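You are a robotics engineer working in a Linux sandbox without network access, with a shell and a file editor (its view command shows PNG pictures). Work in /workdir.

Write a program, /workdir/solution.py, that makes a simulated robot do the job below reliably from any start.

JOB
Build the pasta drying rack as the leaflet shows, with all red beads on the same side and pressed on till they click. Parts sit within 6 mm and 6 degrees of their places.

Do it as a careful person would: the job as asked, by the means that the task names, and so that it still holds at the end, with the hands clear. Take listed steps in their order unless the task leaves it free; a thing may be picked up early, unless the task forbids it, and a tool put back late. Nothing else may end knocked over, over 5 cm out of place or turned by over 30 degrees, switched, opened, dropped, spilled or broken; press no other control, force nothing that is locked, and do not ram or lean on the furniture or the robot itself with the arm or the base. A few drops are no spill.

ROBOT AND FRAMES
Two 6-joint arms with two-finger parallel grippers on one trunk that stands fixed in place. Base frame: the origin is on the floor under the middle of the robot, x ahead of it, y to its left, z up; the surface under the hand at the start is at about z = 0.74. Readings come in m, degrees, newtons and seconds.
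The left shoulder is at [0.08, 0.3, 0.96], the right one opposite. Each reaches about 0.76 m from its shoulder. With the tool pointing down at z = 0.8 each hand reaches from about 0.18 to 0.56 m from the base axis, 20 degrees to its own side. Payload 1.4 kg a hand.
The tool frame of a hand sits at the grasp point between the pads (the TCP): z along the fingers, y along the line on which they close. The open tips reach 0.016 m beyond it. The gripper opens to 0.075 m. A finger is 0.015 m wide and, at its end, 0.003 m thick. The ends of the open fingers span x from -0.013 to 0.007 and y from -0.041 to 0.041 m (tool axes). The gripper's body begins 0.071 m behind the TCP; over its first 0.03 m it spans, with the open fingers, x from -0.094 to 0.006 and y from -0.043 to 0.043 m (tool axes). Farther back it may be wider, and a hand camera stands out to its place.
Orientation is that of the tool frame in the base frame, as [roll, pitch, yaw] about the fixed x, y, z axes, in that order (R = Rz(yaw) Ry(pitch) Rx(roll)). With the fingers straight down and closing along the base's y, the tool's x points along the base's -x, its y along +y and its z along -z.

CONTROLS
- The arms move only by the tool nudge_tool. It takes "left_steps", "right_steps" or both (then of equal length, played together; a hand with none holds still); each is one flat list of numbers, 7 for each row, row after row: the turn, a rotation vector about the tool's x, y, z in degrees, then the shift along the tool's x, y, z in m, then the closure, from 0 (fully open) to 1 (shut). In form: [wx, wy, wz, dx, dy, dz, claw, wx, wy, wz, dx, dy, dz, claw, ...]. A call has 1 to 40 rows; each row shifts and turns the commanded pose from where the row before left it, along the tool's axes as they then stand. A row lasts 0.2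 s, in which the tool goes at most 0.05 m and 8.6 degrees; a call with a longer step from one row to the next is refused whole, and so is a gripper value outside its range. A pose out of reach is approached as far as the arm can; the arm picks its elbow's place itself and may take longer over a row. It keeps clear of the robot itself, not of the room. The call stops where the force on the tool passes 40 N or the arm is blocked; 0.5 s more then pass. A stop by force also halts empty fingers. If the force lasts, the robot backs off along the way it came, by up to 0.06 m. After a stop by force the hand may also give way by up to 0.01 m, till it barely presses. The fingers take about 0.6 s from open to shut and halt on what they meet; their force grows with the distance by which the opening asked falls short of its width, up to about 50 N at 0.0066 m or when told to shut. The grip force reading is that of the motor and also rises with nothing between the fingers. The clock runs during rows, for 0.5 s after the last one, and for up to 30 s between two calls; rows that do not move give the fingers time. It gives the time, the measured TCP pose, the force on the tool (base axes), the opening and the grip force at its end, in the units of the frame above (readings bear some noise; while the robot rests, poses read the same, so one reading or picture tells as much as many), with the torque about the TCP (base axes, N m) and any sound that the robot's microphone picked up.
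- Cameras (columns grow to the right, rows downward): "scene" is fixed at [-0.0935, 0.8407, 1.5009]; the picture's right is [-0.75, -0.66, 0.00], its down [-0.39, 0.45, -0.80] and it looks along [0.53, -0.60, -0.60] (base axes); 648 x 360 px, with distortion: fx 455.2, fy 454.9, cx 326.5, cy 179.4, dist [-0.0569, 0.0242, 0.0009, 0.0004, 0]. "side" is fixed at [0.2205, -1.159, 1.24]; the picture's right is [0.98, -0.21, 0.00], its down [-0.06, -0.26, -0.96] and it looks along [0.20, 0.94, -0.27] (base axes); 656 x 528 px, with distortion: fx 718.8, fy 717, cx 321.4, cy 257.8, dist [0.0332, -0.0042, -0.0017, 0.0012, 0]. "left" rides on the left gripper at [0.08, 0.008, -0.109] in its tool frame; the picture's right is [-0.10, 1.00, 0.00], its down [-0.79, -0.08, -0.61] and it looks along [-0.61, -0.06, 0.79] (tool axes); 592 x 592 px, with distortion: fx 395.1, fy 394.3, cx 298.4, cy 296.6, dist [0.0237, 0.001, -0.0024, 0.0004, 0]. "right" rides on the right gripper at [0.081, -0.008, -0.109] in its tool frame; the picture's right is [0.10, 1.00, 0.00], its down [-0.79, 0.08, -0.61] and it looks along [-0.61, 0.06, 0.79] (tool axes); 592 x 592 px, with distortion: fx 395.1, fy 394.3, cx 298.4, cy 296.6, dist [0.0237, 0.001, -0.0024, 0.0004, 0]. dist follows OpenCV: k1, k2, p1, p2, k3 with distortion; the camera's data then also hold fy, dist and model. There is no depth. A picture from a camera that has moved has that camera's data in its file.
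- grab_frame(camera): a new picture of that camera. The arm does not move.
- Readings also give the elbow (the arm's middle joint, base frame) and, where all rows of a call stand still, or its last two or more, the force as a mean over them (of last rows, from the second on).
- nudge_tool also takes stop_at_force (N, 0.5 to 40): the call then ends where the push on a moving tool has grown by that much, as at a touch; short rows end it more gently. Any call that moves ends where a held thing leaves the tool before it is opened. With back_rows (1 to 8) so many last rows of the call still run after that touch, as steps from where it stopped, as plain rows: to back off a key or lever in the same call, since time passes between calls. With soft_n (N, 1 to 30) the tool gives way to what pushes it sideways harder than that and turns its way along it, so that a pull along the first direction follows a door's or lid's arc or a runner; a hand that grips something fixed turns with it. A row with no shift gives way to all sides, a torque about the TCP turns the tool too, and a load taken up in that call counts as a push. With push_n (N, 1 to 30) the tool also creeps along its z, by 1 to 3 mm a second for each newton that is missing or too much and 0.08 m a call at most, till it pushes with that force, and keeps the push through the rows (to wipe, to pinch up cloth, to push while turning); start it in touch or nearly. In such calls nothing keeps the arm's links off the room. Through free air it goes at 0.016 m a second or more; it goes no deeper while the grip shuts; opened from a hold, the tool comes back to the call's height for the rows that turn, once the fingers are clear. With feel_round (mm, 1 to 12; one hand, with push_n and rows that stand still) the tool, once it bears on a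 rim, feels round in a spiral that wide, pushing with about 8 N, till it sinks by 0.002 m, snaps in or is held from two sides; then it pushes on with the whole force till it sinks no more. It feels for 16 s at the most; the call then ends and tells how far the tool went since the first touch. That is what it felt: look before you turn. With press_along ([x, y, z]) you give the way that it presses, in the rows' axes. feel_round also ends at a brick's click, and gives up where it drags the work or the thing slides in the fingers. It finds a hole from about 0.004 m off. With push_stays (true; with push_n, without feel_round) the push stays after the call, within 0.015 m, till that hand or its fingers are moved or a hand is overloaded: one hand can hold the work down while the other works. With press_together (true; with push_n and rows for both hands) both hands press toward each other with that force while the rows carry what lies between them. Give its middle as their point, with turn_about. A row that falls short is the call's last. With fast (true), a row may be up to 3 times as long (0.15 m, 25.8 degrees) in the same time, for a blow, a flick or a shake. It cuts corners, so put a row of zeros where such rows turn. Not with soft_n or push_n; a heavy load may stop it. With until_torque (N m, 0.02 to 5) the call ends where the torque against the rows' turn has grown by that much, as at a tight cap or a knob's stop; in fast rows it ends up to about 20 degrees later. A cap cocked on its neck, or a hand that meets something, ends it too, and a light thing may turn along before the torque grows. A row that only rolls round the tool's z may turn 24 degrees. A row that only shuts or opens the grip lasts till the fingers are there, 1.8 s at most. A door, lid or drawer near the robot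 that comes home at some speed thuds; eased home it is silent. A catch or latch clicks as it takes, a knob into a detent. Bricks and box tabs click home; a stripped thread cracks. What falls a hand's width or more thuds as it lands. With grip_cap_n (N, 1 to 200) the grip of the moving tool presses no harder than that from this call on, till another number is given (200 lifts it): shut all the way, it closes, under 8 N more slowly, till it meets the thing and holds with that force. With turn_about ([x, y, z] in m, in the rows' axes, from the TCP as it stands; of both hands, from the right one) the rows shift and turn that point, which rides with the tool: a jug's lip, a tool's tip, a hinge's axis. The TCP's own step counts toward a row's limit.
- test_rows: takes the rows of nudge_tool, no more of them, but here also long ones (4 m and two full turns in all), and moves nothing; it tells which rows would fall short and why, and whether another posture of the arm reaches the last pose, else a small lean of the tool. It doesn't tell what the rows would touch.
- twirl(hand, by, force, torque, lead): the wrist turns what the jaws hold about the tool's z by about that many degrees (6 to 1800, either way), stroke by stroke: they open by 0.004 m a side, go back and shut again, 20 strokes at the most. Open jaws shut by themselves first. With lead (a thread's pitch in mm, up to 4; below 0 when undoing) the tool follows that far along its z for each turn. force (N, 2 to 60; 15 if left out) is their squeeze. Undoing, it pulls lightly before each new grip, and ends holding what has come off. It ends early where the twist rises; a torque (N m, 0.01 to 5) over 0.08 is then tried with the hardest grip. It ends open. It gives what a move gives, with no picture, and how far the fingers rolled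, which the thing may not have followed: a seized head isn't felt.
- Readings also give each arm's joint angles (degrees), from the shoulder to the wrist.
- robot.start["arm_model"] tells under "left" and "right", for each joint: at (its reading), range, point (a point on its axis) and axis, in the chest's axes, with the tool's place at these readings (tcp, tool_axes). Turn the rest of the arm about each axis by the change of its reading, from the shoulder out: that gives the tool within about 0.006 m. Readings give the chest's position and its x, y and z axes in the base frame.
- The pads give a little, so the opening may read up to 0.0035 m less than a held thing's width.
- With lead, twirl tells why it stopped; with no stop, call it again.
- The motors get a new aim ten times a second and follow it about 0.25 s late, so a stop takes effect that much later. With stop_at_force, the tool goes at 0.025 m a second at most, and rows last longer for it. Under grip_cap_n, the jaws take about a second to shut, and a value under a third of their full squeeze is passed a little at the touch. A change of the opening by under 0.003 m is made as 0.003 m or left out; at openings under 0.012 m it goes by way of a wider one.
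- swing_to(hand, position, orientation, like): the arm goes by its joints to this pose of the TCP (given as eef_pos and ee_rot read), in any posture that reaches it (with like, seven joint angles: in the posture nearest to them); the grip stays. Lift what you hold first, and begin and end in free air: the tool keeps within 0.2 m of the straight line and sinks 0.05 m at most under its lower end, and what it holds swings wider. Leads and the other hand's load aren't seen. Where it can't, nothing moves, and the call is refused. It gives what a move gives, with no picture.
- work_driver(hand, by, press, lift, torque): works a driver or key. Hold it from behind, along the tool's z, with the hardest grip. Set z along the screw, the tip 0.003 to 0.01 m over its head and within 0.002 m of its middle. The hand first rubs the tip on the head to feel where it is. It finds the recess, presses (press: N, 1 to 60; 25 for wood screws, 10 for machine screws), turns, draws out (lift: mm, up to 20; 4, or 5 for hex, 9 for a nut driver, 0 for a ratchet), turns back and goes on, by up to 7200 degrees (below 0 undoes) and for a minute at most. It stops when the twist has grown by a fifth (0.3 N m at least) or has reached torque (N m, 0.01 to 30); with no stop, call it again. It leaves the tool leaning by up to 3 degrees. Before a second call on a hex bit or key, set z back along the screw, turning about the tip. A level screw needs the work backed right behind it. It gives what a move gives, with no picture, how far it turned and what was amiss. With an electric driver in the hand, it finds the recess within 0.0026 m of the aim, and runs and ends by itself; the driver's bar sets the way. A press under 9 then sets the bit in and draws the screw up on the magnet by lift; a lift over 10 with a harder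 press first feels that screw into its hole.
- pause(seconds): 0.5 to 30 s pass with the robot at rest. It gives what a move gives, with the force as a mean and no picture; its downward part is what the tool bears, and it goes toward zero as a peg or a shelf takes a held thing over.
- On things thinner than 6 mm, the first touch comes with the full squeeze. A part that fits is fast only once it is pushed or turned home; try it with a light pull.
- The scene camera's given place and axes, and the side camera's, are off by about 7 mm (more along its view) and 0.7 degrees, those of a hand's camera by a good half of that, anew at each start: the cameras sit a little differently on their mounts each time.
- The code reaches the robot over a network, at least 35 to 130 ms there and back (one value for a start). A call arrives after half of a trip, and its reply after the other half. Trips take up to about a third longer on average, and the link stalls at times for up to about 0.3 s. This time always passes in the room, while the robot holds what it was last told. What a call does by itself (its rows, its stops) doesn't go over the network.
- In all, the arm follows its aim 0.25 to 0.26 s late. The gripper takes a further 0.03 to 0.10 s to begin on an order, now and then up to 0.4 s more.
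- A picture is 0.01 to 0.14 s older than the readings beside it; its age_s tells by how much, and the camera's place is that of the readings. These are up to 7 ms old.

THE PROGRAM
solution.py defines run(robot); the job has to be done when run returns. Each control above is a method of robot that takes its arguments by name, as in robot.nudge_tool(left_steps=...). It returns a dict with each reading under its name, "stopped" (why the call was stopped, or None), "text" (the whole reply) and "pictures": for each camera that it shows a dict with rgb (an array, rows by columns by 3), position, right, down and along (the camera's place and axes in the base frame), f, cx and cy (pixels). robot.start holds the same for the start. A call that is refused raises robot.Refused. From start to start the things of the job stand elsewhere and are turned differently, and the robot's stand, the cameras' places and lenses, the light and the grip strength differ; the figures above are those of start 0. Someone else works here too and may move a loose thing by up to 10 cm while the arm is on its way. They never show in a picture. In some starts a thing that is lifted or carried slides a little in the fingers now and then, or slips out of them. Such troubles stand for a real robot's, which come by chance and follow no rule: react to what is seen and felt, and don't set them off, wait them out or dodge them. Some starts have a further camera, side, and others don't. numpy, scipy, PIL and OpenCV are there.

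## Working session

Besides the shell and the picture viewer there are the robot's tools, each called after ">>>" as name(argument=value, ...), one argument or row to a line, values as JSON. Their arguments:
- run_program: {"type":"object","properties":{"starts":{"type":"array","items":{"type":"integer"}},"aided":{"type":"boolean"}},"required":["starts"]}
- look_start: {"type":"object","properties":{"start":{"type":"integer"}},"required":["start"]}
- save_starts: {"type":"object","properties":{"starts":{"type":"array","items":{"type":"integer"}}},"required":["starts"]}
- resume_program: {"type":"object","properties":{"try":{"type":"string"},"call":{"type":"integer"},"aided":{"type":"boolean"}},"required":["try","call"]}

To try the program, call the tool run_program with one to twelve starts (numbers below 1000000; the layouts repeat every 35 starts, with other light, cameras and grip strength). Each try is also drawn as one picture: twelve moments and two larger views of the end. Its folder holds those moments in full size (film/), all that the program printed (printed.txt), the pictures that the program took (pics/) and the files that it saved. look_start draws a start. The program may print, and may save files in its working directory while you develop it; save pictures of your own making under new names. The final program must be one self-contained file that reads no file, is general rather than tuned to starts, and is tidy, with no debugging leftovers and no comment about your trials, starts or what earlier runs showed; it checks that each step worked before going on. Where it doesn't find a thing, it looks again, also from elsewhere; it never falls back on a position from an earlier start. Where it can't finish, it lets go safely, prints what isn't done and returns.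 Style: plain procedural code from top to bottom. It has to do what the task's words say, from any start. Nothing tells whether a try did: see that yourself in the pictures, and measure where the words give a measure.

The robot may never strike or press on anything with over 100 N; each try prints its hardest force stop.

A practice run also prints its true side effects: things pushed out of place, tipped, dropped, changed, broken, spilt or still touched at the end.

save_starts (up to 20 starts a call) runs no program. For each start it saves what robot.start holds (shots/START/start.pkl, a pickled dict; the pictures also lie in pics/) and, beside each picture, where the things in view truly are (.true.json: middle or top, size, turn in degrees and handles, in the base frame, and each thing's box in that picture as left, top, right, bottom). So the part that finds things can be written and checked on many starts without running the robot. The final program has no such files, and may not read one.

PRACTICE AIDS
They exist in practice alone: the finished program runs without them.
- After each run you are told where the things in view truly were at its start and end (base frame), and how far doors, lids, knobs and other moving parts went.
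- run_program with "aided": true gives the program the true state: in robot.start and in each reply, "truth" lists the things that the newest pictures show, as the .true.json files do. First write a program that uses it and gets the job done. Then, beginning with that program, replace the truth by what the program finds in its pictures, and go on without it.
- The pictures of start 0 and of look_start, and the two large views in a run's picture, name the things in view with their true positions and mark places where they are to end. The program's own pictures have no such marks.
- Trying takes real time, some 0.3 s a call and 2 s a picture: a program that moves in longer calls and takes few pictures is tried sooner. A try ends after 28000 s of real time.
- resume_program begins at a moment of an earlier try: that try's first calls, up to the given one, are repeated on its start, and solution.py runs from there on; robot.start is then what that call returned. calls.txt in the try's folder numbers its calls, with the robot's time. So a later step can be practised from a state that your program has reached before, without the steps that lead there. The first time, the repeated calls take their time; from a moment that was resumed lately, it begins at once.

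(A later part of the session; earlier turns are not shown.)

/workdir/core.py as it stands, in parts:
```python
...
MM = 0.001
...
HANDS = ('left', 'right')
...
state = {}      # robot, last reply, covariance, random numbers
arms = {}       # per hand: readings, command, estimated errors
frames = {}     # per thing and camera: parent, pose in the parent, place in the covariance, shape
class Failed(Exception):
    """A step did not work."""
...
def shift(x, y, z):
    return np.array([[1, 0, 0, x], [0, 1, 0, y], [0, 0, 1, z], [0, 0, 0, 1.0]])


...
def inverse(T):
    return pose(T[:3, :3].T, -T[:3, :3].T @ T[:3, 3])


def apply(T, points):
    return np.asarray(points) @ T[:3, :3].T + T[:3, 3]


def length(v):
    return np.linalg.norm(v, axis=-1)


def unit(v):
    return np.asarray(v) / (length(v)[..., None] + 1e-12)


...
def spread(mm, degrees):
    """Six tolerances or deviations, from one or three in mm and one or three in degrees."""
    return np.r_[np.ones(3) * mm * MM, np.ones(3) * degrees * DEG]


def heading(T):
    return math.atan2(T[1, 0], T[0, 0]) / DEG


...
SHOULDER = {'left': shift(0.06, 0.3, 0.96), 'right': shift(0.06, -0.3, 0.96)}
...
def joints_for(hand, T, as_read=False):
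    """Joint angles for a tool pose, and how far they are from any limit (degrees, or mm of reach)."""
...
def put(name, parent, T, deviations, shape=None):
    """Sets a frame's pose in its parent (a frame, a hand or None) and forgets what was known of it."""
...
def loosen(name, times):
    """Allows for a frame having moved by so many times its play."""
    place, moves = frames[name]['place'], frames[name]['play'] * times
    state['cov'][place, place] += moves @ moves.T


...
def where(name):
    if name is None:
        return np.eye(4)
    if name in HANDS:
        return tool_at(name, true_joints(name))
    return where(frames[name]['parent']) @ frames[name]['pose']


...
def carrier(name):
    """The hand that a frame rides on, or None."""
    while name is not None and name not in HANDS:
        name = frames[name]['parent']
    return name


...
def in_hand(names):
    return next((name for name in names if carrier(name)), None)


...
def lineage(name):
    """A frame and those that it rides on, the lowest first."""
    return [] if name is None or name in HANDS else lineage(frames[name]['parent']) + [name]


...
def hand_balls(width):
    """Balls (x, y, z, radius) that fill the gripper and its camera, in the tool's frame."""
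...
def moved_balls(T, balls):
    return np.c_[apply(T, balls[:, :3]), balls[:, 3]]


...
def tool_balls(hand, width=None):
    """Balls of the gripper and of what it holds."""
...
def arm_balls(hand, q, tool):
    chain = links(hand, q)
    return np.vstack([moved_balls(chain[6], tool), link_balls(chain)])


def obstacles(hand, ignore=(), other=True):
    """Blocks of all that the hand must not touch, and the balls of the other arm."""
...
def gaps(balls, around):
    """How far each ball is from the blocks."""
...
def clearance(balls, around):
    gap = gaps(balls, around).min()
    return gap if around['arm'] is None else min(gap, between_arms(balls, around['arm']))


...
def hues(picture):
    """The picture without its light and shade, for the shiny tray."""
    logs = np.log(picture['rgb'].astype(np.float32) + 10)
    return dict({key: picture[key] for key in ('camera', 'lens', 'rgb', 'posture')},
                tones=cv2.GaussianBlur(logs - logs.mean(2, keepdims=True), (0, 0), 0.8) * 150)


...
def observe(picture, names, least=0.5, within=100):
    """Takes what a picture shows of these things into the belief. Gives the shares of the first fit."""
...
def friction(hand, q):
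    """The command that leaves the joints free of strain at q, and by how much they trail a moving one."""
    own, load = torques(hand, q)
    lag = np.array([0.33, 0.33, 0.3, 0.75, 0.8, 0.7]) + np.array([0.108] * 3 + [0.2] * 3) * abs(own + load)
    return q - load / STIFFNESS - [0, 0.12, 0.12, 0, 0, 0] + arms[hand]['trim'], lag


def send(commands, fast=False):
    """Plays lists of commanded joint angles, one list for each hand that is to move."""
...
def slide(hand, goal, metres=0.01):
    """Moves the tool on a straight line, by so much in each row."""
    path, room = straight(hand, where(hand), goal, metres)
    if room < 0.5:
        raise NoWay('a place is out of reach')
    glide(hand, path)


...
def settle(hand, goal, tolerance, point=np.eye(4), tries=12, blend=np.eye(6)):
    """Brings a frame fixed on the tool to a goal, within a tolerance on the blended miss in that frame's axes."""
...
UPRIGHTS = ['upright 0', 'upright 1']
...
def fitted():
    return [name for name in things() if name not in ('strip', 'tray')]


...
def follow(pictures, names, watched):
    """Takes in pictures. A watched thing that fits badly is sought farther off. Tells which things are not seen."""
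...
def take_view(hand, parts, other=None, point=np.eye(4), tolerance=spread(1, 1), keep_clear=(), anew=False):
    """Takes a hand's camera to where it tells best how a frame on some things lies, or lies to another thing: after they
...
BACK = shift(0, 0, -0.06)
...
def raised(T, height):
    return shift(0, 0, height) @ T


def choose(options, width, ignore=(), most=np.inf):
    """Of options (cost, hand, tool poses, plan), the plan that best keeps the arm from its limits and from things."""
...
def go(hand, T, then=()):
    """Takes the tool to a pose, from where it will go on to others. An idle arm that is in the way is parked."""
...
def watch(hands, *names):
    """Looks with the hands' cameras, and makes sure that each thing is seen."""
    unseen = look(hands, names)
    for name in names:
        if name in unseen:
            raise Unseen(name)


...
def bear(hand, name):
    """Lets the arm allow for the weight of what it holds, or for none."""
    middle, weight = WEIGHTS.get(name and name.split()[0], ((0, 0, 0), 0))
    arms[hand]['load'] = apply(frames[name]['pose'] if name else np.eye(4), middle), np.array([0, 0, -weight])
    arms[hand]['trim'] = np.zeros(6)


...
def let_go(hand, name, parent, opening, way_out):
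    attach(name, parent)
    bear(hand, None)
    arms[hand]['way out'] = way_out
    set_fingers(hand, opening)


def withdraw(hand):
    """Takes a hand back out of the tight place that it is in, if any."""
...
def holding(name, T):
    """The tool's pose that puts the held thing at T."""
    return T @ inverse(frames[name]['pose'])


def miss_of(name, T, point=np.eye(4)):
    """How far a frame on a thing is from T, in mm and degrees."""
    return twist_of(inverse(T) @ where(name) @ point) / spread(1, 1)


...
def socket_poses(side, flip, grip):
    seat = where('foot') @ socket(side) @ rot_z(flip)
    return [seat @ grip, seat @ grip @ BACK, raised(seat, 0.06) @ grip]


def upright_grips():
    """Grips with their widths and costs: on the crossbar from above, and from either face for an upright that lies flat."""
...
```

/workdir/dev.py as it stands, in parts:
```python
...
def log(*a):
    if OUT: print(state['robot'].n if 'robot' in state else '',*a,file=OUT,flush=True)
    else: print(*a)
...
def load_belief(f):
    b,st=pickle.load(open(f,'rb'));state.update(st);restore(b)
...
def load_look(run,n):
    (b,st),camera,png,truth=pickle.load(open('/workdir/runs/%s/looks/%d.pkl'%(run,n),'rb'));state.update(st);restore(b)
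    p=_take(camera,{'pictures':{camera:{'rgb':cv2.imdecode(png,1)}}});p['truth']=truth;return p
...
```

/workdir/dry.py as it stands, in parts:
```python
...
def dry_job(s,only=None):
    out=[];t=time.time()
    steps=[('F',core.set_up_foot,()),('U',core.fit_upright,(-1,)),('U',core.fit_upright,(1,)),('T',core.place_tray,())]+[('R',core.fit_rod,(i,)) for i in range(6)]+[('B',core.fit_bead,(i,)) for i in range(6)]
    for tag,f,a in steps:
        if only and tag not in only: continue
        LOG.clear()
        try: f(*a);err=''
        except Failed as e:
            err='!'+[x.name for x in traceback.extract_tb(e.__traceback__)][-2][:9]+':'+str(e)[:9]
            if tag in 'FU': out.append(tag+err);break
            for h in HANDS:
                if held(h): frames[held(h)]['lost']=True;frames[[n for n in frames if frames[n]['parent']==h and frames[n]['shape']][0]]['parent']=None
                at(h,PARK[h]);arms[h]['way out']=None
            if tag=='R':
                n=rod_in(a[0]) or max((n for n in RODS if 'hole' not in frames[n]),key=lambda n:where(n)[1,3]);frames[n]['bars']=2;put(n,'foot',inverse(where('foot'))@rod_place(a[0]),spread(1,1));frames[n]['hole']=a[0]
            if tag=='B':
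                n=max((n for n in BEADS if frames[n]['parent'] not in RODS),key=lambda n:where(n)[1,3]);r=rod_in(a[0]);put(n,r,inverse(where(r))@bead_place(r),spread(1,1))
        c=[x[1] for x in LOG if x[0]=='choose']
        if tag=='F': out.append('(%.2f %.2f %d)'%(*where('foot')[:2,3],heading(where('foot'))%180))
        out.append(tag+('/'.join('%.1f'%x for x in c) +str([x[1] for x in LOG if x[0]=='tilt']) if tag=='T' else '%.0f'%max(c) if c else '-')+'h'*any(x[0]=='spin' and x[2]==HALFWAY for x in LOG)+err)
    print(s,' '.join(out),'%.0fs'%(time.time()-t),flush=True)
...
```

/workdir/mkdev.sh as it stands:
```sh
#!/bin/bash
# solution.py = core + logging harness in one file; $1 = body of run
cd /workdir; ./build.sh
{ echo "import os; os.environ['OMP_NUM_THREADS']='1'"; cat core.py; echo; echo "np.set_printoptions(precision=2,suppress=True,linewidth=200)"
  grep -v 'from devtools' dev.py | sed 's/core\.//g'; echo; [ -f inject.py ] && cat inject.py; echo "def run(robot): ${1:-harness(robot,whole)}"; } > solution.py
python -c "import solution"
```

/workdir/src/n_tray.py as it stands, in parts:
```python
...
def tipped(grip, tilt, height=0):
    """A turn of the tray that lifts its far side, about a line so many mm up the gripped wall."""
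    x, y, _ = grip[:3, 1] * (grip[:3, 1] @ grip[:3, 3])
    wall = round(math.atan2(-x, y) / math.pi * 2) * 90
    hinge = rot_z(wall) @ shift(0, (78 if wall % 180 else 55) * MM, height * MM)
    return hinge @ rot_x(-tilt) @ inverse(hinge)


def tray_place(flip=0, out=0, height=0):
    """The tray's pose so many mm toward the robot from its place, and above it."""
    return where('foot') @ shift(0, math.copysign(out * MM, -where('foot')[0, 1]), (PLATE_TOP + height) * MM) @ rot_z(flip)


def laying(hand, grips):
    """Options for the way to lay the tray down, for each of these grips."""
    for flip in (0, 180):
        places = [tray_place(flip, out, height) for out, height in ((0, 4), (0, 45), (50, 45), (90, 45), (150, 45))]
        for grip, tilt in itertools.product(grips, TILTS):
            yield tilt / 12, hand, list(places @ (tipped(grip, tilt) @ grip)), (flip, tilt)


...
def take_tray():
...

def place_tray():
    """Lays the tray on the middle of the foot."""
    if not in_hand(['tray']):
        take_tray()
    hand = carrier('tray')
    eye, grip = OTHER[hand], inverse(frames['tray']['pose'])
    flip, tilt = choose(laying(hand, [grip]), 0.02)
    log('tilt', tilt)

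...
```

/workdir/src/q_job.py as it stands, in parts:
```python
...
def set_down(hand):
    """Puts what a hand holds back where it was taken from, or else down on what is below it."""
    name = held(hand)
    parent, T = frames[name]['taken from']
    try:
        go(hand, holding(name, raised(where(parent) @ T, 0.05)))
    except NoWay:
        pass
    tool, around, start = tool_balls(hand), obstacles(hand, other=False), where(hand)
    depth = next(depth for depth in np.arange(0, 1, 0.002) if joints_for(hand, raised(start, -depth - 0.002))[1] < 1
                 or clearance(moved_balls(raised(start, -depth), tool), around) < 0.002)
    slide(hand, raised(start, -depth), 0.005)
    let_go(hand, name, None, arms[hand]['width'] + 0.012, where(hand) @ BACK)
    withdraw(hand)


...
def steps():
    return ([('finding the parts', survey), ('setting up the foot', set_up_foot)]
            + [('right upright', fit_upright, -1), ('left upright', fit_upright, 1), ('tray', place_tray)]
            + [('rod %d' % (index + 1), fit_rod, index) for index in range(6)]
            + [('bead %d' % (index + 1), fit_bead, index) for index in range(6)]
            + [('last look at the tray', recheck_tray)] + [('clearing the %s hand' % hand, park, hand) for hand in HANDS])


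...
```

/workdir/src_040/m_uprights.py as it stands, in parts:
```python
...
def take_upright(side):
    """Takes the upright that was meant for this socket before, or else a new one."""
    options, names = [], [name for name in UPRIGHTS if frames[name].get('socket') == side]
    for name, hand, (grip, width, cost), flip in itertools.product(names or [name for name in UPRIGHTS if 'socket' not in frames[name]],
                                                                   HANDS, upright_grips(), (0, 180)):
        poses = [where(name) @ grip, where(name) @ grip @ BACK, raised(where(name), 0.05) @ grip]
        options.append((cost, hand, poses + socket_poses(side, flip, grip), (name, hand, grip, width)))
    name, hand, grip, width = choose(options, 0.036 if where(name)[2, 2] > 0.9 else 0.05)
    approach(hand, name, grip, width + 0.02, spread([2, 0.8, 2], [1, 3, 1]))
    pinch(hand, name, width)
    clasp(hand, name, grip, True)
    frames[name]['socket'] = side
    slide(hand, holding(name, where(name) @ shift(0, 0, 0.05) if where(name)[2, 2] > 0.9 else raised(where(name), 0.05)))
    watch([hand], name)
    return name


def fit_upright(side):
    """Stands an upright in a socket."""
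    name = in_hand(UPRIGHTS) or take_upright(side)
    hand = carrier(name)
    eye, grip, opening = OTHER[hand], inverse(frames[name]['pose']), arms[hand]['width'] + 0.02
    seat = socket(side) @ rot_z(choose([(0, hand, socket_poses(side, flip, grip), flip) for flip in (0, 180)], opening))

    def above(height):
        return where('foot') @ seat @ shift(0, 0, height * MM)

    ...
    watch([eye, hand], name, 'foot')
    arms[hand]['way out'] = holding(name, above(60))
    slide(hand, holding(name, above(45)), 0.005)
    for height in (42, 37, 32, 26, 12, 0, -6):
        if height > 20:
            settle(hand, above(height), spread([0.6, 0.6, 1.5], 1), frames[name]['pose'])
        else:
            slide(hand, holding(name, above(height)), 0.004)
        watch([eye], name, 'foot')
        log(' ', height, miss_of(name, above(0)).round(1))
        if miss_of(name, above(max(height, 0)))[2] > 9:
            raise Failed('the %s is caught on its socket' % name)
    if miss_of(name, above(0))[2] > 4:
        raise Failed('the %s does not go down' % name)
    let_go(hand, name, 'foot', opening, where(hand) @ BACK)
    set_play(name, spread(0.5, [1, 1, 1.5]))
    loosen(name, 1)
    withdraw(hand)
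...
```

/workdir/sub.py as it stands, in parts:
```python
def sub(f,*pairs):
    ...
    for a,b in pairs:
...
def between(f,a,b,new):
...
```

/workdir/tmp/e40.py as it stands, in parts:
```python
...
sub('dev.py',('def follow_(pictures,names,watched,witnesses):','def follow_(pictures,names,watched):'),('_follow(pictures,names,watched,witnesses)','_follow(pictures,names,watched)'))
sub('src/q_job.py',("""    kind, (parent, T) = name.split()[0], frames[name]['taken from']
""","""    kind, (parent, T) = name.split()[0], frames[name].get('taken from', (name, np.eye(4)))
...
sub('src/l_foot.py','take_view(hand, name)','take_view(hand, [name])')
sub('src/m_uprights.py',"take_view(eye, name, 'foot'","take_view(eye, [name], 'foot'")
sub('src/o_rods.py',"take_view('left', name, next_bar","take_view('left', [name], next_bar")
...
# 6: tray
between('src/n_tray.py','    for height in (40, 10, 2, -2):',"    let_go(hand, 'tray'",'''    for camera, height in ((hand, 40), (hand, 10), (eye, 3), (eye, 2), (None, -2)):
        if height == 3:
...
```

View /workdir/tmp/m.png

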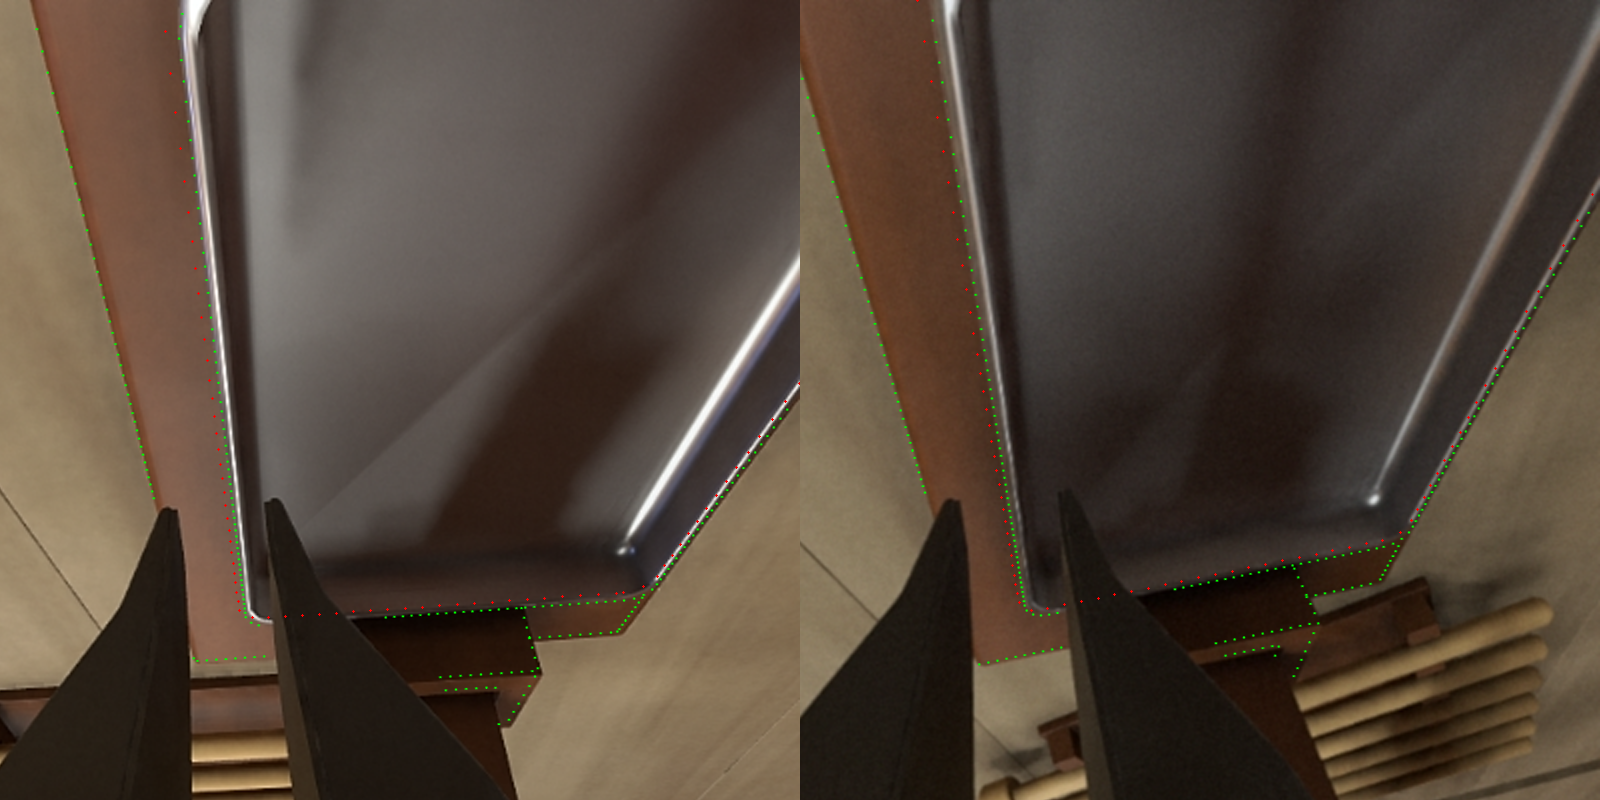

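```bash
cd /workdir && cat > tmp/tt7.py <<'E'
import sys;sys.path.insert(0,'/workdir')
from dev import *
import re,glob
core.log=lambda *a:None
_ne=core.nearest_edges;K=[0]
def ne(picture,pixels,normals,reach):
    o,s=_ne(picture,pixels,normals,reach)
    if 'lum' in picture and K[0]:
        a,b=(cv2.remap(picture['lum'],(pixels+(o+d)[:,None]*normals).astype(np.float32)[None],None,cv2.INTER_LINEAR)[0] for d in (-1.5,1.5))
        o=o+K[0]*np.clip(b-a,-1.5,1.5)
    return o,s
core.nearest_edges=ne
E=[]
for run in sorted(glob.glob('runs/039_*'))+sorted(glob.glob('runs/040_*')):
  if not os.path.exists(run+'/out.txt'): continue
  for l in open(run+'/out.txt'):
    if re.match(r'\d+ +(2|-2) \[' if '039' in run else r'\d+ +10 \[',l):
        m=int(l.split()[0]);out=[]
        for lf,lt,k in ((0,0,0),(1,0,0),(1,1,0),(1,1,.8),(1,0,.8)):
            p=load_look(run[5:],m);t=p['truth'];K[0]=k
            F=[x for x in t if 'foot' in x['name']];T=[x for x in t if 'tray' in x['name']]
            if not(F and T): break
            loosen('foot',lf);pl=frames['tray']['place'];state['cov'][pl,pl]+=np.diag(spread([3,1,0],0)**2)*lt
            follow([p],[n for n in fitted() if lineage(n)[0]=='foot'],['foot']);h=hues(p);h['lum']=np.log(p['rgb'].mean(2).astype(np.float32)+10);sh=observe(h,['tray'])
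            d=(np.array(T[0]['centre'])-F[0]['centre'])*1000+[0,0,26];b=(apply(where('tray'),[0,0,.009])-where('foot')[:3,3])*1000
            out.append(b-d)
        else: E.append(out)
E=np.array(E);print(len(E));print(E.mean(0));print(E.std(0));print(abs(E).max(0))
E
python tmp/tt7.py
```

```text
38
[[ 1.28 -1.93 -1.15]
 [ 1.31 -2.01 -1.08]
 [ 1.18 -1.99 -1.1 ]
 [ 1.23 -2.22 -1.19]
 [ 1.33 -2.09 -1.17]]
[[0.79 1.68 0.89]
 [0.8  1.81 0.82]
 [0.83 1.7  0.81]
 [0.81 1.61 0.81]
 [0.79 1.8  0.81]]
[[3.13 5.1  2.62]
 [3.01 5.59 2.64]
 [3.01 4.92 2.64]
 [3.07 5.1  2.68]
 [3.04 5.6  2.62]]
```

```bash
cd /workdir && python - <<'E'
from sub import *
between('src/n_tray.py','def place_tray():',None,'''def lay_tray():
    """Lays the held tray on the foot. Seen from one end only, it seems some 2 mm farther off than it is."""
    hand, grip = carrier('tray'), inverse(frames['tray']['pose'])
    flip, tilt = choose(laying(hand, [grip]), 0.02)
    sight = tray_place(flip) - tray_place(flip) @ grip @ frames[hand + ' camera']['pose']
    log('tilt', tilt)

    def tray_at(out, height):
        return shift(*unit(sight[:2, 3]) * 2 * MM, 0) @ tray_place(flip, out, height) @ tipped(grip, tilt)

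    way = [holding('tray', tray_at(out, height)) for out, height in ((150, 45), (70, 45), (0, 45), (0, 0))]
    go(hand, way[0], way)
    watch([hand], 'tray')
    slide(hand, holding('tray', tray_at(0, 45)), 0.007)
    arms[hand]['way out'] = where(hand)
    for height in (40, 10, 2, -2):
        watch([hand], 'tray', 'foot')
        log(' ', height, miss_of('tray', tray_at(0, 0)).round(1))
        slide(hand, holding('tray', tray_at(0, height)), 0.005)
        if height > 0:
            settle(hand, tray_at(0, height), spread([1.2, 1.2, 2], 1.2), frames['tray']['pose'])
    let_go(hand, 'tray', 'foot', 0.015 + tilt / 4000, raised(where(hand), 0.04))
    put('tray', 'foot', inverse(where('foot')) @ tray_place(flip), spread([4, 4, 0.3], [0.2, 0.2, 2]))
    withdraw(hand)


def tray_miss():
    """Looks with each hand how many mm or degrees the tray lies off the middle of the foot."""
    for hand in HANDS:
        take_view(hand, ['tray'], 'foot')
        watch([hand], 'tray')
    miss = min((miss_of('tray', tray_place(flip)) for flip in (0, 180)), key=length)
    log('tray', miss.round(1))
    return max(length(miss[:3]), length(miss[3:]))


def place_tray(*tolerances):
    """Lays the tray on the foot, again and again till it lies within the next of these tolerances."""
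    for allowed in tolerances:
        if frames['tray']['parent'] != 'foot' or tray_miss() > allowed:
            if not in_hand(['tray']):
                take_tray()
            lay_tray()
        else:
            return
    if tray_miss() > 5.5:
        raise Failed('the tray is off the middle')
''')
sub('src/q_job.py',("('tray', place_tray)]","('tray', place_tray, 3.5, 3.5, 4, 4.5)]"),("('last look at the tray', recheck_tray)","('last look at the tray', place_tray, 6)"))
sub('dry.py',"('T',core.place_tray,())","('T',core.place_tray,(3.5,3.5))")
E
./build.sh; cat > tmp/u30.py <<'E'
import sys;sys.path.insert(0,'/workdir')
from dev import *
load_belief('runs/040_start65/'+[f for f in os.listdir('runs/040_start65') if f.startswith('ck_8')][0])
print(where('foot')[:2,3],heading(where('foot')))
G=list(upright_grips());F=hand_balls(.036)
for side in (-1,1):
  res=[]
  for name,hand,(i,(grip,width,cost)),flip in itertools.product(UPRIGHTS,HANDS,enumerate(G),(0,180)):
    poses=[where(name)@grip,where(name)@grip@BACK,raised(where(name),.05)@grip]+socket_poses(side,flip,grip)
    f=[joints_for(hand,T) for T in poses];r=min(x[1] for x in f)
    if r>0:
        around=obstacles(hand,(),False)
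        g=min((gaps(b,around)/(0.002+0.06*length(b[:,:3]-T[:3,3]).clip(0,.2))).min() for (q,_),T in zip(f,poses) for b in [arm_balls(hand,q,F)])
        res.append((hand,-round(r),name,(grip[:3,3]*1000).round(),grip[:3,2].round(2),cost,round(g,1),round(length((poses[3]-SHOULDER[hand])[:2,3]),2)))
  res=[x for x in res if x[6]>-.5];res.sort(key=lambda x:x[:2])
  for h in HANDS:
    for x in [x for x in res if x[0]==h][:7]: print(side,*x)
E
python tmp/u30.py
```

```text
[ 0.52 -0.2 ] 81.44215710006831
-1 left -23 upright 0 [ -9. -53. 215.] [0.5  0.87 0.  ] 8 1.0 0.71
-1 left -13 upright 0 [-10. -51. 215.] [0.64 0.77 0.  ] 8 1.0 0.71
-1 left -3 upright 0 [-11. -50. 215.] [ 0.77  0.64 -0.  ] 8 1.0 0.71
-1 right -12 upright 1 [ 11.  30. 215.] [-0.77  0.64 -0.  ] 8 1.0 0.47
-1 right -6 upright 1 [ 11. -50. 215.] [-0.77  0.64 -0.  ] 8 1.0 0.39
-1 right -6 upright 1 [ 10. -51. 215.] [-0.64  0.77 -0.  ] 8 1.0 0.39
-1 right -4 upright 1 [ 12.  32. 215.] [-0.87  0.5  -0.  ] 8 0.1 0.47
-1 right -2 upright 1 [ 12.  32. 215.] [-0.87  0.5  -0.  ] 8 1.0 0.47
-1 right -1 upright 1 [  9. -53. 215.] [-0.5   0.87 -0.  ] 8 1.0 0.39
1 left -47 upright 0 [ -0. -60. 217.] [ 0.    0.87 -0.5 ] 1.5 2.2 0.57
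1 left -47 upright 1 [ -0. -60. 217.] [ 0.    0.87 -0.5 ] 1.5 2.2 0.57
1 left -46 upright 0 [  0.   0. 217.] [ 0.    0.94 -0.34] 0.0 0.1 0.62
1 left -46 upright 0 [ -0. -75. 217.] [ 0.    0.87 -0.5 ] 1.875 2.2 0.56
1 left -46 upright 1 [  0.   0. 217.] [ 0.    0.94 -0.34] 0.0 0.1 0.62
1 left -46 upright 1 [ -0. -75. 217.] [ 0.    0.87 -0.5 ] 1.875 2.2 0.56
1 left -45 upright 0 [ -0. -90. 217.] [ 0.    0.87 -0.5 ] 2.25 2.4 0.54
1 right -28 upright 1 [ 12.   0. 138.] [-0.87 -0.   -0.5 ] 8 -0.4 0.51
1 right -17 upright 1 [ 12.   0. 135.] [-0.94 -0.   -0.34] 8 -0.0 0.51
1 right -16 upright 1 [ 12.  35. 215.] [-0.94  0.34 -0.  ] 8 1.0 0.54
1 right -13 upright 1 [ 12.  32. 215.] [-0.87  0.5  -0.  ] 8 1.0 0.53
1 right -13 upright 1 [ 11.  30. 215.] [-0.77  0.64 -0.  ] 8 1.0 0.53
1 right -13 upright 1 [ 12.  35. 215.] [-0.94  0.34 -0.  ] 8 0.9 0.54
1 right -12 upright 1 [ 12.  32. 215.] [-0.87  0.5  -0.  ] 8 0.1 0.53
```

```bash
cd /workdir && python - <<'E'
from sub import *
sub('src/m_uprights.py',("""        options.append((cost, hand, poses + socket_poses(side, flip, grip), (name, hand, grip, width)))
""","""        poses += socket_poses(side, flip, grip)
        stretch = length((poses[-1] - SHOULDER[hand])[:2, 3])
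        options.append((cost + math.exp((stretch - 0.68) / 0.03), hand, poses, (name, hand, grip, width)))
"""),("def fit_upright(side):",'''def press_down(hand, name):
    """Presses a held upright straight down for a moment. A soft arm that is only sent lower also pushes sideways."""
    commands = []
    for force in (1, 3, 5, 6, 3, 0):
        arms[hand]['load'] = frames[name]['pose'][:3, 3], np.array([0, 0, force])
        commands.append(friction(hand, arms[hand]['q'])[0])
    bear(hand, name)
    send({hand: commands})


def fit_upright(side):'''),("""        watch([eye], name, 'foot')
        log(' ', height""","""        if height < 30 and miss_of(name, above(max(height, 0)))[2] > (3 if height > 20 else 6):
            log('  pressing', miss_of(name, above(0)).round(1))
            press_down(hand, name)
        watch([eye], name, 'foot')
        log(' ', height"""))
between('src/q_job.py','    try:\n        go(hand, holding(name, raised(where(parent)',"    let_go(hand, name, None, arms[hand]['width']",'''    try:
        go(hand, holding(name, raised(where(parent) @ T, 0.05)))
        goal = holding(name, where(parent) @ T)
    except NoWay:
        tool, around = tool_balls(hand), obstacles(hand, other=False)
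        goal = next(U for U in (raised(where(hand), -depth) for depth in np.arange(0, 1, 0.002))
                    if joints_for(hand, raised(U, -0.002))[1] < 1 or clearance(moved_balls(U, tool), around) < 0.002)
    slide(hand, goal, 0.005)
''')
E
./mkdev.sh "harness(robot,lambda:(free_hand('left'),whole(2,4)),'040_start65/ck_129.pkl')"; grep -n "^129 \|^130 " runs/040_start65/calls.txt | cut -c1-100
```

```text
129:129 258.5 s grab_frame
130:130 260.4 s nudge_tool
```

>>> resume_program(
  try="040_start65",
  call=129,
  aided=true,
)

```text
start 65: the program ran to its end; ended at 470 s after 132 calls; force stops 0; side effects: none; picture: runs/043_start65/film.png
truly, at the start (base frame, m): pasta rack foot middle [0.502, -0.191, 0.766], turned -41.0 degrees; flour tray middle [0.767, 0.169, 0.749], turned 41.0 degrees; rack upright middle [0.584, 0.053, 0.867], turned -123.0 degrees; rack upright middle [0.549, 0.0, 0.867], turned -123.0 degrees; drying rod middle [0.334, -0.395, 0.763], turned -136.0 degrees; drying rod middle [0.305, -0.423, 0.763], turned -136.0 degrees; drying rod middle [0.276, -0.45, 0.763], turned -136.0 degrees; drying rod middle [0.247, -0.478, 0.763], turned -136.0 degrees; drying rod middle [0.218, -0.505, 0.763], turned -136.0 degrees; drying rod middle [0.189, -0.533, 0.763], turned -136.0 degrees; end bead middle [0.398, -0.018, 0.757], turned 137.0 degrees; end bead middle [0.361, -0.057, 0.757], turned 137.0 degrees; end bead middle [0.324, -0.097, 0.757], turned 137.0 degrees; end bead middle [0.287, -0.136, 0.757], turned 137.0 degrees; end bead middle [0.251, -0.176, 0.757], turned 137.0 degrees; end bead middle [0.215, -0.216, 0.757], turned -42.0 degrees
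truly, at the end (base frame, m): pasta rack foot middle [0.517, -0.202, 0.766], turned -98.0 degrees; flour tray middle [0.337, -0.058, 0.009], turned 127.0 degrees; rack upright middle [0.502, -0.306, 0.873], turned -98.0 degrees; rack upright middle [0.533, -0.098, 0.873], turned -98.0 degrees; drying rod middle [0.334, -0.395, 0.763], turned -136.0 degrees; drying rod middle [0.305, -0.423, 0.763], turned -136.0 degrees; drying rod middle [0.276, -0.45, 0.763], turned -136.0 degrees; drying rod middle [0.247, -0.478, 0.763], turned -136.0 degrees; drying rod middle [0.218, -0.505, 0.763], turned -136.0 degrees; drying rod middle [0.189, -0.533, 0.763], turned -136.0 degrees; end bead middle [0.398, -0.018, 0.757], turned 137.0 degrees; end bead middle [0.361, -0.057, 0.757], turned 137.0 degrees; end bead middle [0.324, -0.097, 0.757], turned 137.0 degrees; end bead middle [0.287, -0.136, 0.757], turned 137.0 degrees; end bead middle [0.251, -0.176, 0.757], turned 137.0 degrees; end bead middle [0.215, -0.216, 0.757], turned -42.0 degrees
```

```bash
cd /workdir; ls runs | tail -20; grep -nE "TROUBLE|FAILED|DROPPED|Traceback|STEP|step" runs/043_start65/out.txt | head -40; wc -l src/*.py
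```

```text
039_start49
039_start5
039_start54
039_start6
039_start63
039_start66
039_start7
040_start11
040_start16
040_start17
040_start21
040_start23
040_start24
040_start25
040_start43
040_start48
040_start6
040_start63
040_start65
043_start65
2:130 STEP 2 fit_upright -1
22:175 CK step 2 t=307 cpu=4
23:175 STEP 3 fit_upright 1
49:222 CK step 3 t=377 cpu=12
50:222 STEP 4 place_tray 3.5 3.5 4 4.5
60:238 TROUBLE the tray is not seen where it should be
75:255 TROUBLE no arm can do it from there
78:255 TROUBLE no arm can do it from there
81:255 TROUBLE no arm can do it from there
84:255 TROUBLE no arm can do it from there
86:255 FAILED no arm can do it from there ['whole', 'attempt', 'attempt', 'place_tray', 'lay_tray', 'choose']
   117 src/a_geometry.py
    96 src/b_arms.py
   195 src/c_belief.py
    76 src/d_shapes.py
    80 src/e_room.py
   231 src/f_vision.py
   144 src/g_motion.py
    56 src/h_travel.py
   200 src/i_finding.py
   160 src/j_looking.py
   185 src/k_handling.py
    79 src/l_foot.py
    93 src/m_uprights.py
   123 src/n_tray.py
   275 src/o_rods.py
   133 src/p_beads.py
   130 src/q_job.py
  2373 total
```

```bash
cd /workdir; cat src/n_tray.py; cat src/q_job.py
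```

```text
# ---------------------------------------------------------------- the tray

TILTS = (0, 8, 16, 24)      # far from the shoulder the hand has to lean, and the tray tips with it


def tray_grips():
    """Grips on the tray's walls, each with how much its weight twists it between the pads."""
    for wall, across in zip((0, 90, 180, 270), (54.5, 77.5) * 2):
        for along, turn, pitch in itertools.product((0, -25, 25), (0, 180), range(-30, 61, 10)):
            tips = rot_z(wall) @ shift(along * MM, across * MM, (7.5 + 0.08 * abs(pitch)) * MM) @ rot_z(turn)
            yield tips @ rot_y(180 - pitch) @ shift(0, 0, -0.015), abs(along) / 50 + across / 100


def tipped(grip, tilt, height=0):
    """A turn of the tray that lifts its far side, about a line so many mm up the gripped wall."""
    x, y, _ = grip[:3, 1] * (grip[:3, 1] @ grip[:3, 3])
    wall = round(math.atan2(-x, y) / math.pi * 2) * 90
    hinge = rot_z(wall) @ shift(0, (78 if wall % 180 else 55) * MM, height * MM)
    return hinge @ rot_x(-tilt) @ inverse(hinge)


def tray_place(flip=0, out=0, height=0):
    """The tray's pose so many mm toward the robot from its place, and above it."""
    return where('foot') @ shift(0, math.copysign(out * MM, -where('foot')[0, 1]), (PLATE_TOP + height) * MM) @ rot_z(flip)


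def laying(hand, grips):
    """Options for the way to lay the tray down, for each of these grips."""
    for flip in (0, 180):
        places = [tray_place(flip, out, height) for out, height in ((0, 4), (0, 45), (50, 45), (90, 45), (150, 45))]
        for grip, tilt in itertools.product(grips, TILTS):
            yield tilt / 12, hand, list(places @ (tipped(grip, tilt) @ grip)), (flip, tilt)


def bring_tray_near():
    """Draws the tray to a free place in front of the left shoulder, with a long wall toward it."""
    around, edge, now = on_the_table('tray'), outline(78, 55), where('tray')
    sites = {(reach, bearing): raised(SHOULDER['left'], TABLE - 0.96) @ rot_z(bearing) @ shift(reach, 0, 0) @ rot_z(90)
             for reach in np.arange(0.36, 0.6, 0.02) for bearing in range(-40, 50, 3)}

    def cost(key):
        gap = clearance(moved_balls(sites[key], edge), around)
        return math.exp((0.02 - gap) / 0.01) + math.exp((key[0] - 0.48) / 0.04) + 4 * length((sites[key] - now)[:2, 3])

    draw('tray', sites[min(sites, key=cost)], [(grip, 0.002) for grip, _ in tray_grips()], edge, 0.02)


def taking_tray():
    """Options for a grip that takes the tray from where it is and can lay it on the foot."""
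    T = where('tray')
    for (grip, twist), hand in itertools.product(tray_grips(), HANDS):
        leans = [(tilt, tipped(grip, tilt, 13)) for tilt in TILTS]
        leans = [(tilt, lean) for tilt, lean in leans if joints_for(hand, T @ lean @ grip)[1] > 2]
        for (tilt, lean), (cost, _, poses, _) in itertools.product(leans, laying(hand, [grip]) if leans else ()):
            taking = [raised(T, 0.004) @ lean @ grip, T @ lean @ grip @ BACK, raised(T, 0.05) @ lean @ grip]
            yield twist + cost + tilt / 12, hand, taking + poses, (hand, grip, lean)


def take_tray():
    flat = frames['tray']['parent'] is None and where('tray')[2, 3] < TABLE + 0.004
    for most in (4, 5, 6, np.inf) if flat else [np.inf]:
        try:
            hand, grip, lean = choose(taking_tray(), 0.02, ['tray'], most)
            break
        except NoWay:
            if most == np.inf:
                raise
            bring_tray_near()
    approach(hand, 'tray', lean @ grip, 0.02, spread([3, 2, 2], [1.5, 3, 1.5]))
    pinch(hand, 'tray', 0.002)
    frames['tray']['pose'] = frames['tray']['pose'] @ lean
    clasp(hand, 'tray', grip, True)
    slide(hand, raised(where(hand), 0.05))
    watch([hand], 'tray')


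def lay_tray():
    """Lays the held tray on the foot. Seen from one end only, it seems some 2 mm farther off than it is."""
    hand, grip = carrier('tray'), inverse(frames['tray']['pose'])
    flip, tilt = choose(laying(hand, [grip]), 0.02)
    sight = tray_place(flip) - tray_place(flip) @ grip @ frames[hand + ' camera']['pose']
    log('tilt', tilt)

    def tray_at(out, height):
        return shift(*unit(sight[:2, 3]) * 2 * MM, 0) @ tray_place(flip, out, height) @ tipped(grip, tilt)

    way = [holding('tray', tray_at(out, height)) for out, height in ((150, 45), (70, 45), (0, 45), (0, 0))]
    go(hand, way[0], way)
    watch([hand], 'tray')
    slide(hand, holding('tray', tray_at(0, 45)), 0.007)
    arms[hand]['way out'] = where(hand)
    for height in (40, 10, 2, -2):
        watch([hand], 'tray', 'foot')
        log(' ', height, miss_of('tray', tray_at(0, 0)).round(1))
        slide(hand, holding('tray', tray_at(0, height)), 0.005)
        if height > 0:
            settle(hand, tray_at(0, height), spread([1.2, 1.2, 2], 1.2), frames['tray']['pose'])
    let_go(hand, 'tray', 'foot', 0.015 + tilt / 4000, raised(where(hand), 0.04))
    put('tray', 'foot', inverse(where('foot')) @ tray_place(flip), spread([4, 4, 0.3], [0.2, 0.2, 2]))
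    withdraw(hand)


def tray_miss():
    """Looks with each hand how many mm or degrees the tray lies off the middle of the foot."""
    for hand in HANDS:
        take_view(hand, ['tray'], 'foot')
        watch([hand], 'tray')
    miss = min((miss_of('tray', tray_place(flip)) for flip in (0, 180)), key=length)
    log('tray', miss.round(1))
    return max(length(miss[:3]), length(miss[3:]))


def place_tray(*tolerances):
    """Lays the tray on the foot, again and again till it lies within the next of these tolerances."""
    for allowed in tolerances:
        if frames['tray']['parent'] != 'foot' or tray_miss() > allowed:
            if not in_hand(['tray']):
                take_tray()
            lay_tray()
        else:
            return
    if tray_miss() > 5.5:
        raise Failed('the tray is off the middle')
# ---------------------------------------------------------------- the job

def look_around(found):
    """Takes pictures from where the arms are, then from the lookouts, till found(pictures) holds."""
    pictures = [take_picture(camera) for camera in sorted(state['lenses'], key=lambda camera: camera != 'side')]
    if found(pictures):
        return True
    postures = {hand: lookouts(hand) for hand in HANDS}
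    for count in range(0, 6, 2):
        for hand in HANDS:
            if not held(hand):
                for q in postures[hand][count:count + 2]:
                    travel(hand, q, 0.07)
                    pictures.append(take_picture(hand))
                park(hand)
                if found(pictures + [take_picture('scene')]):
                    return True
    return False


def find_lost(name, pictures):
    """Looks for a part wherever it may lie or lean, and at the poses that it last had."""
    def place(T):
        put(name, None, T, spread(12, 8))
        set_play(name, spread(1.5, 1))

    kind, (parent, T) = name.split()[0], frames[name].get('taken from', (name, np.eye(4)))
    if kind == 'tray' and find(kind, pictures):
        return True
    guesses = [(1, picture, U) for U in (where(name), where(parent) @ T) for picture in pictures[-3:]]
    if kind in PATTERNS:
        lying = shift(0, 0, 0.008) @ rot_y(90) if kind == 'upright' else np.eye(4)
        guesses = [(weight, picture, U @ lying) for tint in TINTS[:3]
                   for weight, picture, U in colour_guesses(PATTERNS[kind], pictures, tint)] + guesses
    return best_guess(name, guesses, place, pictures, 100)


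def free_hand(hand):
    """Gets a hand out of where a step has left it."""
    name, way_out = held(hand), arms[hand].get('way out')
    if name and frames[name].get('bars'):
        leave_rod(name)
    elif name and arms[hand]['width'] < arms[hand]['held width'] * 0.5:
        log('DROPPED', name, where(name)[:3, 3])
        frames[name]['lost'] = True
        let_go(hand, name, None, arms[hand]['held width'] + 0.012, raised(where(hand), 0.04) if way_out is None else way_out)
        checkpoint('dropped')
    elif not name and way_out is not None:
        set_fingers(hand, max(0.033, arms[hand]['width']))
    withdraw(hand)


def recover(trouble):
    """Frees the hands, and finds out where things are now."""
    for hand in HANDS:
        free_hand(hand)
    lowest = lineage(trouble.name)[0] if isinstance(trouble, Unseen) and not carrier(trouble.name) else None
    if lowest in ['tray'] + UPRIGHTS + RODS + BEADS:
        frames[lowest]['lost'] = True
    elif lowest and not look_around(lambda pictures: find_near(lowest, pictures)):
        raise Failed('the %s is not found again' % lowest)
    for name in [name for name in frames if frames[name]['lost']]:
        if not look_around(lambda pictures: find_lost(name, pictures)):
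            raise Failed('the %s is not found again' % name)
        if name in RODS and depth_of(name) > 10 and where(name)[2, 3] > TABLE + 0.15:
            frames[name]['bars'] = 1


def attempt(step, *arguments):
    """Does a step, with a few more tries if it fails."""
    troubles = []
    while len(troubles) < 5:
        try:
            if troubles:
                recover(troubles[-1])
            return step(*arguments)
        except Failed as trouble:
            log('TROUBLE', trouble)
            checkpoint('trouble')
            troubles.append(trouble)
    raise troubles[-1]


def set_down(hand):
    """Puts what a hand holds back where it was taken from, or else down on what is below it."""
    name = held(hand)
    parent, T = frames[name]['taken from']
    try:
        go(hand, holding(name, raised(where(parent) @ T, 0.05)))
        goal = holding(name, where(parent) @ T)
    except NoWay:
        tool, around = tool_balls(hand), obstacles(hand, other=False)
        goal = next(U for U in (raised(where(hand), -depth) for depth in np.arange(0, 1, 0.002))
                    if joints_for(hand, raised(U, -0.002))[1] < 1 or clearance(moved_balls(U, tool), around) < 0.002)
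    slide(hand, goal, 0.005)
    let_go(hand, name, None, arms[hand]['width'] + 0.012, where(hand) @ BACK)
    withdraw(hand)


def give_up():
    """Leaves the hands empty and clear of the things, as far as that can be done."""
    for hand in HANDS:
        try:
            free_hand(hand)
            if held(hand):
                set_down(hand)
            park(hand)
        except Failed as trouble:
            print('The %s hand is not clear: %s.' % (hand, trouble))


def steps():
    return ([('finding the parts', survey), ('setting up the foot', set_up_foot)]
            + [('right upright', fit_upright, -1), ('left upright', fit_upright, 1), ('tray', place_tray, 3.5, 3.5, 4, 4.5)]
            + [('rod %d' % (index + 1), fit_rod, index) for index in range(6)]
            + [('bead %d' % (index + 1), fit_bead, index) for index in range(6)]
            + [('last look at the tray', place_tray, 6)] + [('clearing the %s hand' % hand, park, hand) for hand in HANDS])


def run(robot):
    begin(robot)
    to_do = steps()
    try:
        while to_do:
            attempt(*to_do[0][1:])
            to_do.pop(0)
        print('The rack is built.')
    except Failed as trouble:
        give_up()
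        print('Stopped, as %s. Not done: %s.' % (trouble, ', '.join(step[0] for step in to_do)))
```

```bash
cd /workdir; sed -n 50,90p runs/043_start65/out.txt | cut -c1-200; ls runs/043_start65 runs/043_start65/film; tail -30 runs/043_start65/calls.txt | cut -c1-160
```

```text
222 STEP 4 place_tray 3.5 3.5 4 4.5
222 choose 4 0
222 choose 8.12 18
225   look l tray:0.90/125 d3.0/0.1
227   look l tray:0.78/111 d0.4/0.0
230   wide tray 4 0.5 0.71
230   look l tray:0.69/118 d6.3/4.0
232   width 0.0022
235    >> heard: thud
238   look l tray:0.08/189 d0.0/0.0
238 TROUBLE the tray is not seen where it should be
238 CK trouble t=426 cpu=17
242 guess tray 0.55 [0.46 0.25 0.74]
242 guess tray 0.55 [0.46 0.25 0.74]
242 guess tray 0.55 [0.46 0.25 0.74]
242 guess tray 0.55 [0.48 0.44 0.74]
242 choose 3.57 312
245   look l tray:0.23/119 d0.0/0.0
247   look l tray:0.52/119 d4.9/1.8
250   wide tray 1 0.0 0.54
250   look l tray:0.59/119 d14.3/0.1
253   width 0.0
255   wide tray 1 0.0 0.53
255   look l tray:0.52/94 d8.7/10.8
255 choose inf 2
255 TROUBLE no arm can do it from there
255 CK trouble t=452 cpu=22
255 choose inf 2
255 TROUBLE no arm can do it from there
255 CK trouble t=452 cpu=22
255 choose inf 2
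255 TROUBLE no arm can do it from there
255 CK trouble t=452 cpu=22
255 choose inf 2
255 TROUBLE no arm can do it from there
255 CK trouble t=452 cpu=22
255 FAILED no arm can do it from there ['whole', 'attempt', 'attempt', 'place_tray', 'lay_tray', 'choose']
255 CK failed t=452 cpu=22
261 CK end t=470 cpu=22
runs/043_start65:
calls.txt
ck_175.pkl
ck_222.pkl
ck_238.pkl
ck_255.pkl
ck_261.pkl
film
film.png
looks
out.txt
pics
printed.txt
rows.pkl
solution.py

runs/043_start65/film:
00_0s.png
01_30s.png
02_53s.png
03_81s.png
04_106s.png
05_135s.png
06_166s.png
07_218s.png
08_258s.png
09_321s.png
10_388s.png
11_470s.png
232 404.7 s nudge_tool
233 413.2 s nudge_tool
234 417.2 s nudge_tool
235 418.8 s nudge_tool
236 421.1 s nudge_tool
237 426.0 s nudge_tool
238 426.0 s grab_frame
239 426.2 s grab_frame
240 426.3 s grab_frame
241 426.4 s grab_frame
242 426.4 s grab_frame
243 439.5 s nudge_tool
244 440.9 s nudge_tool
245 440.9 s grab_frame
246 442.8 s nudge_tool
247 442.9 s grab_frame
248 444.3 s nudge_tool
249 446.3 s nudge_tool
250 446.4 s grab_frame
251 447.7 s nudge_tool
252 448.8 s nudge_tool
253 450.4 s nudge_tool
254 452.5 s nudge_tool
255 452.6 s grab_frame
256 454.8 s nudge_tool
257 457.9 s nudge_tool
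258 459.5 s nudge_tool
259 461.6 s nudge_tool
260 468.4 s nudge_tool
261 470.0 s nudge_tool
```

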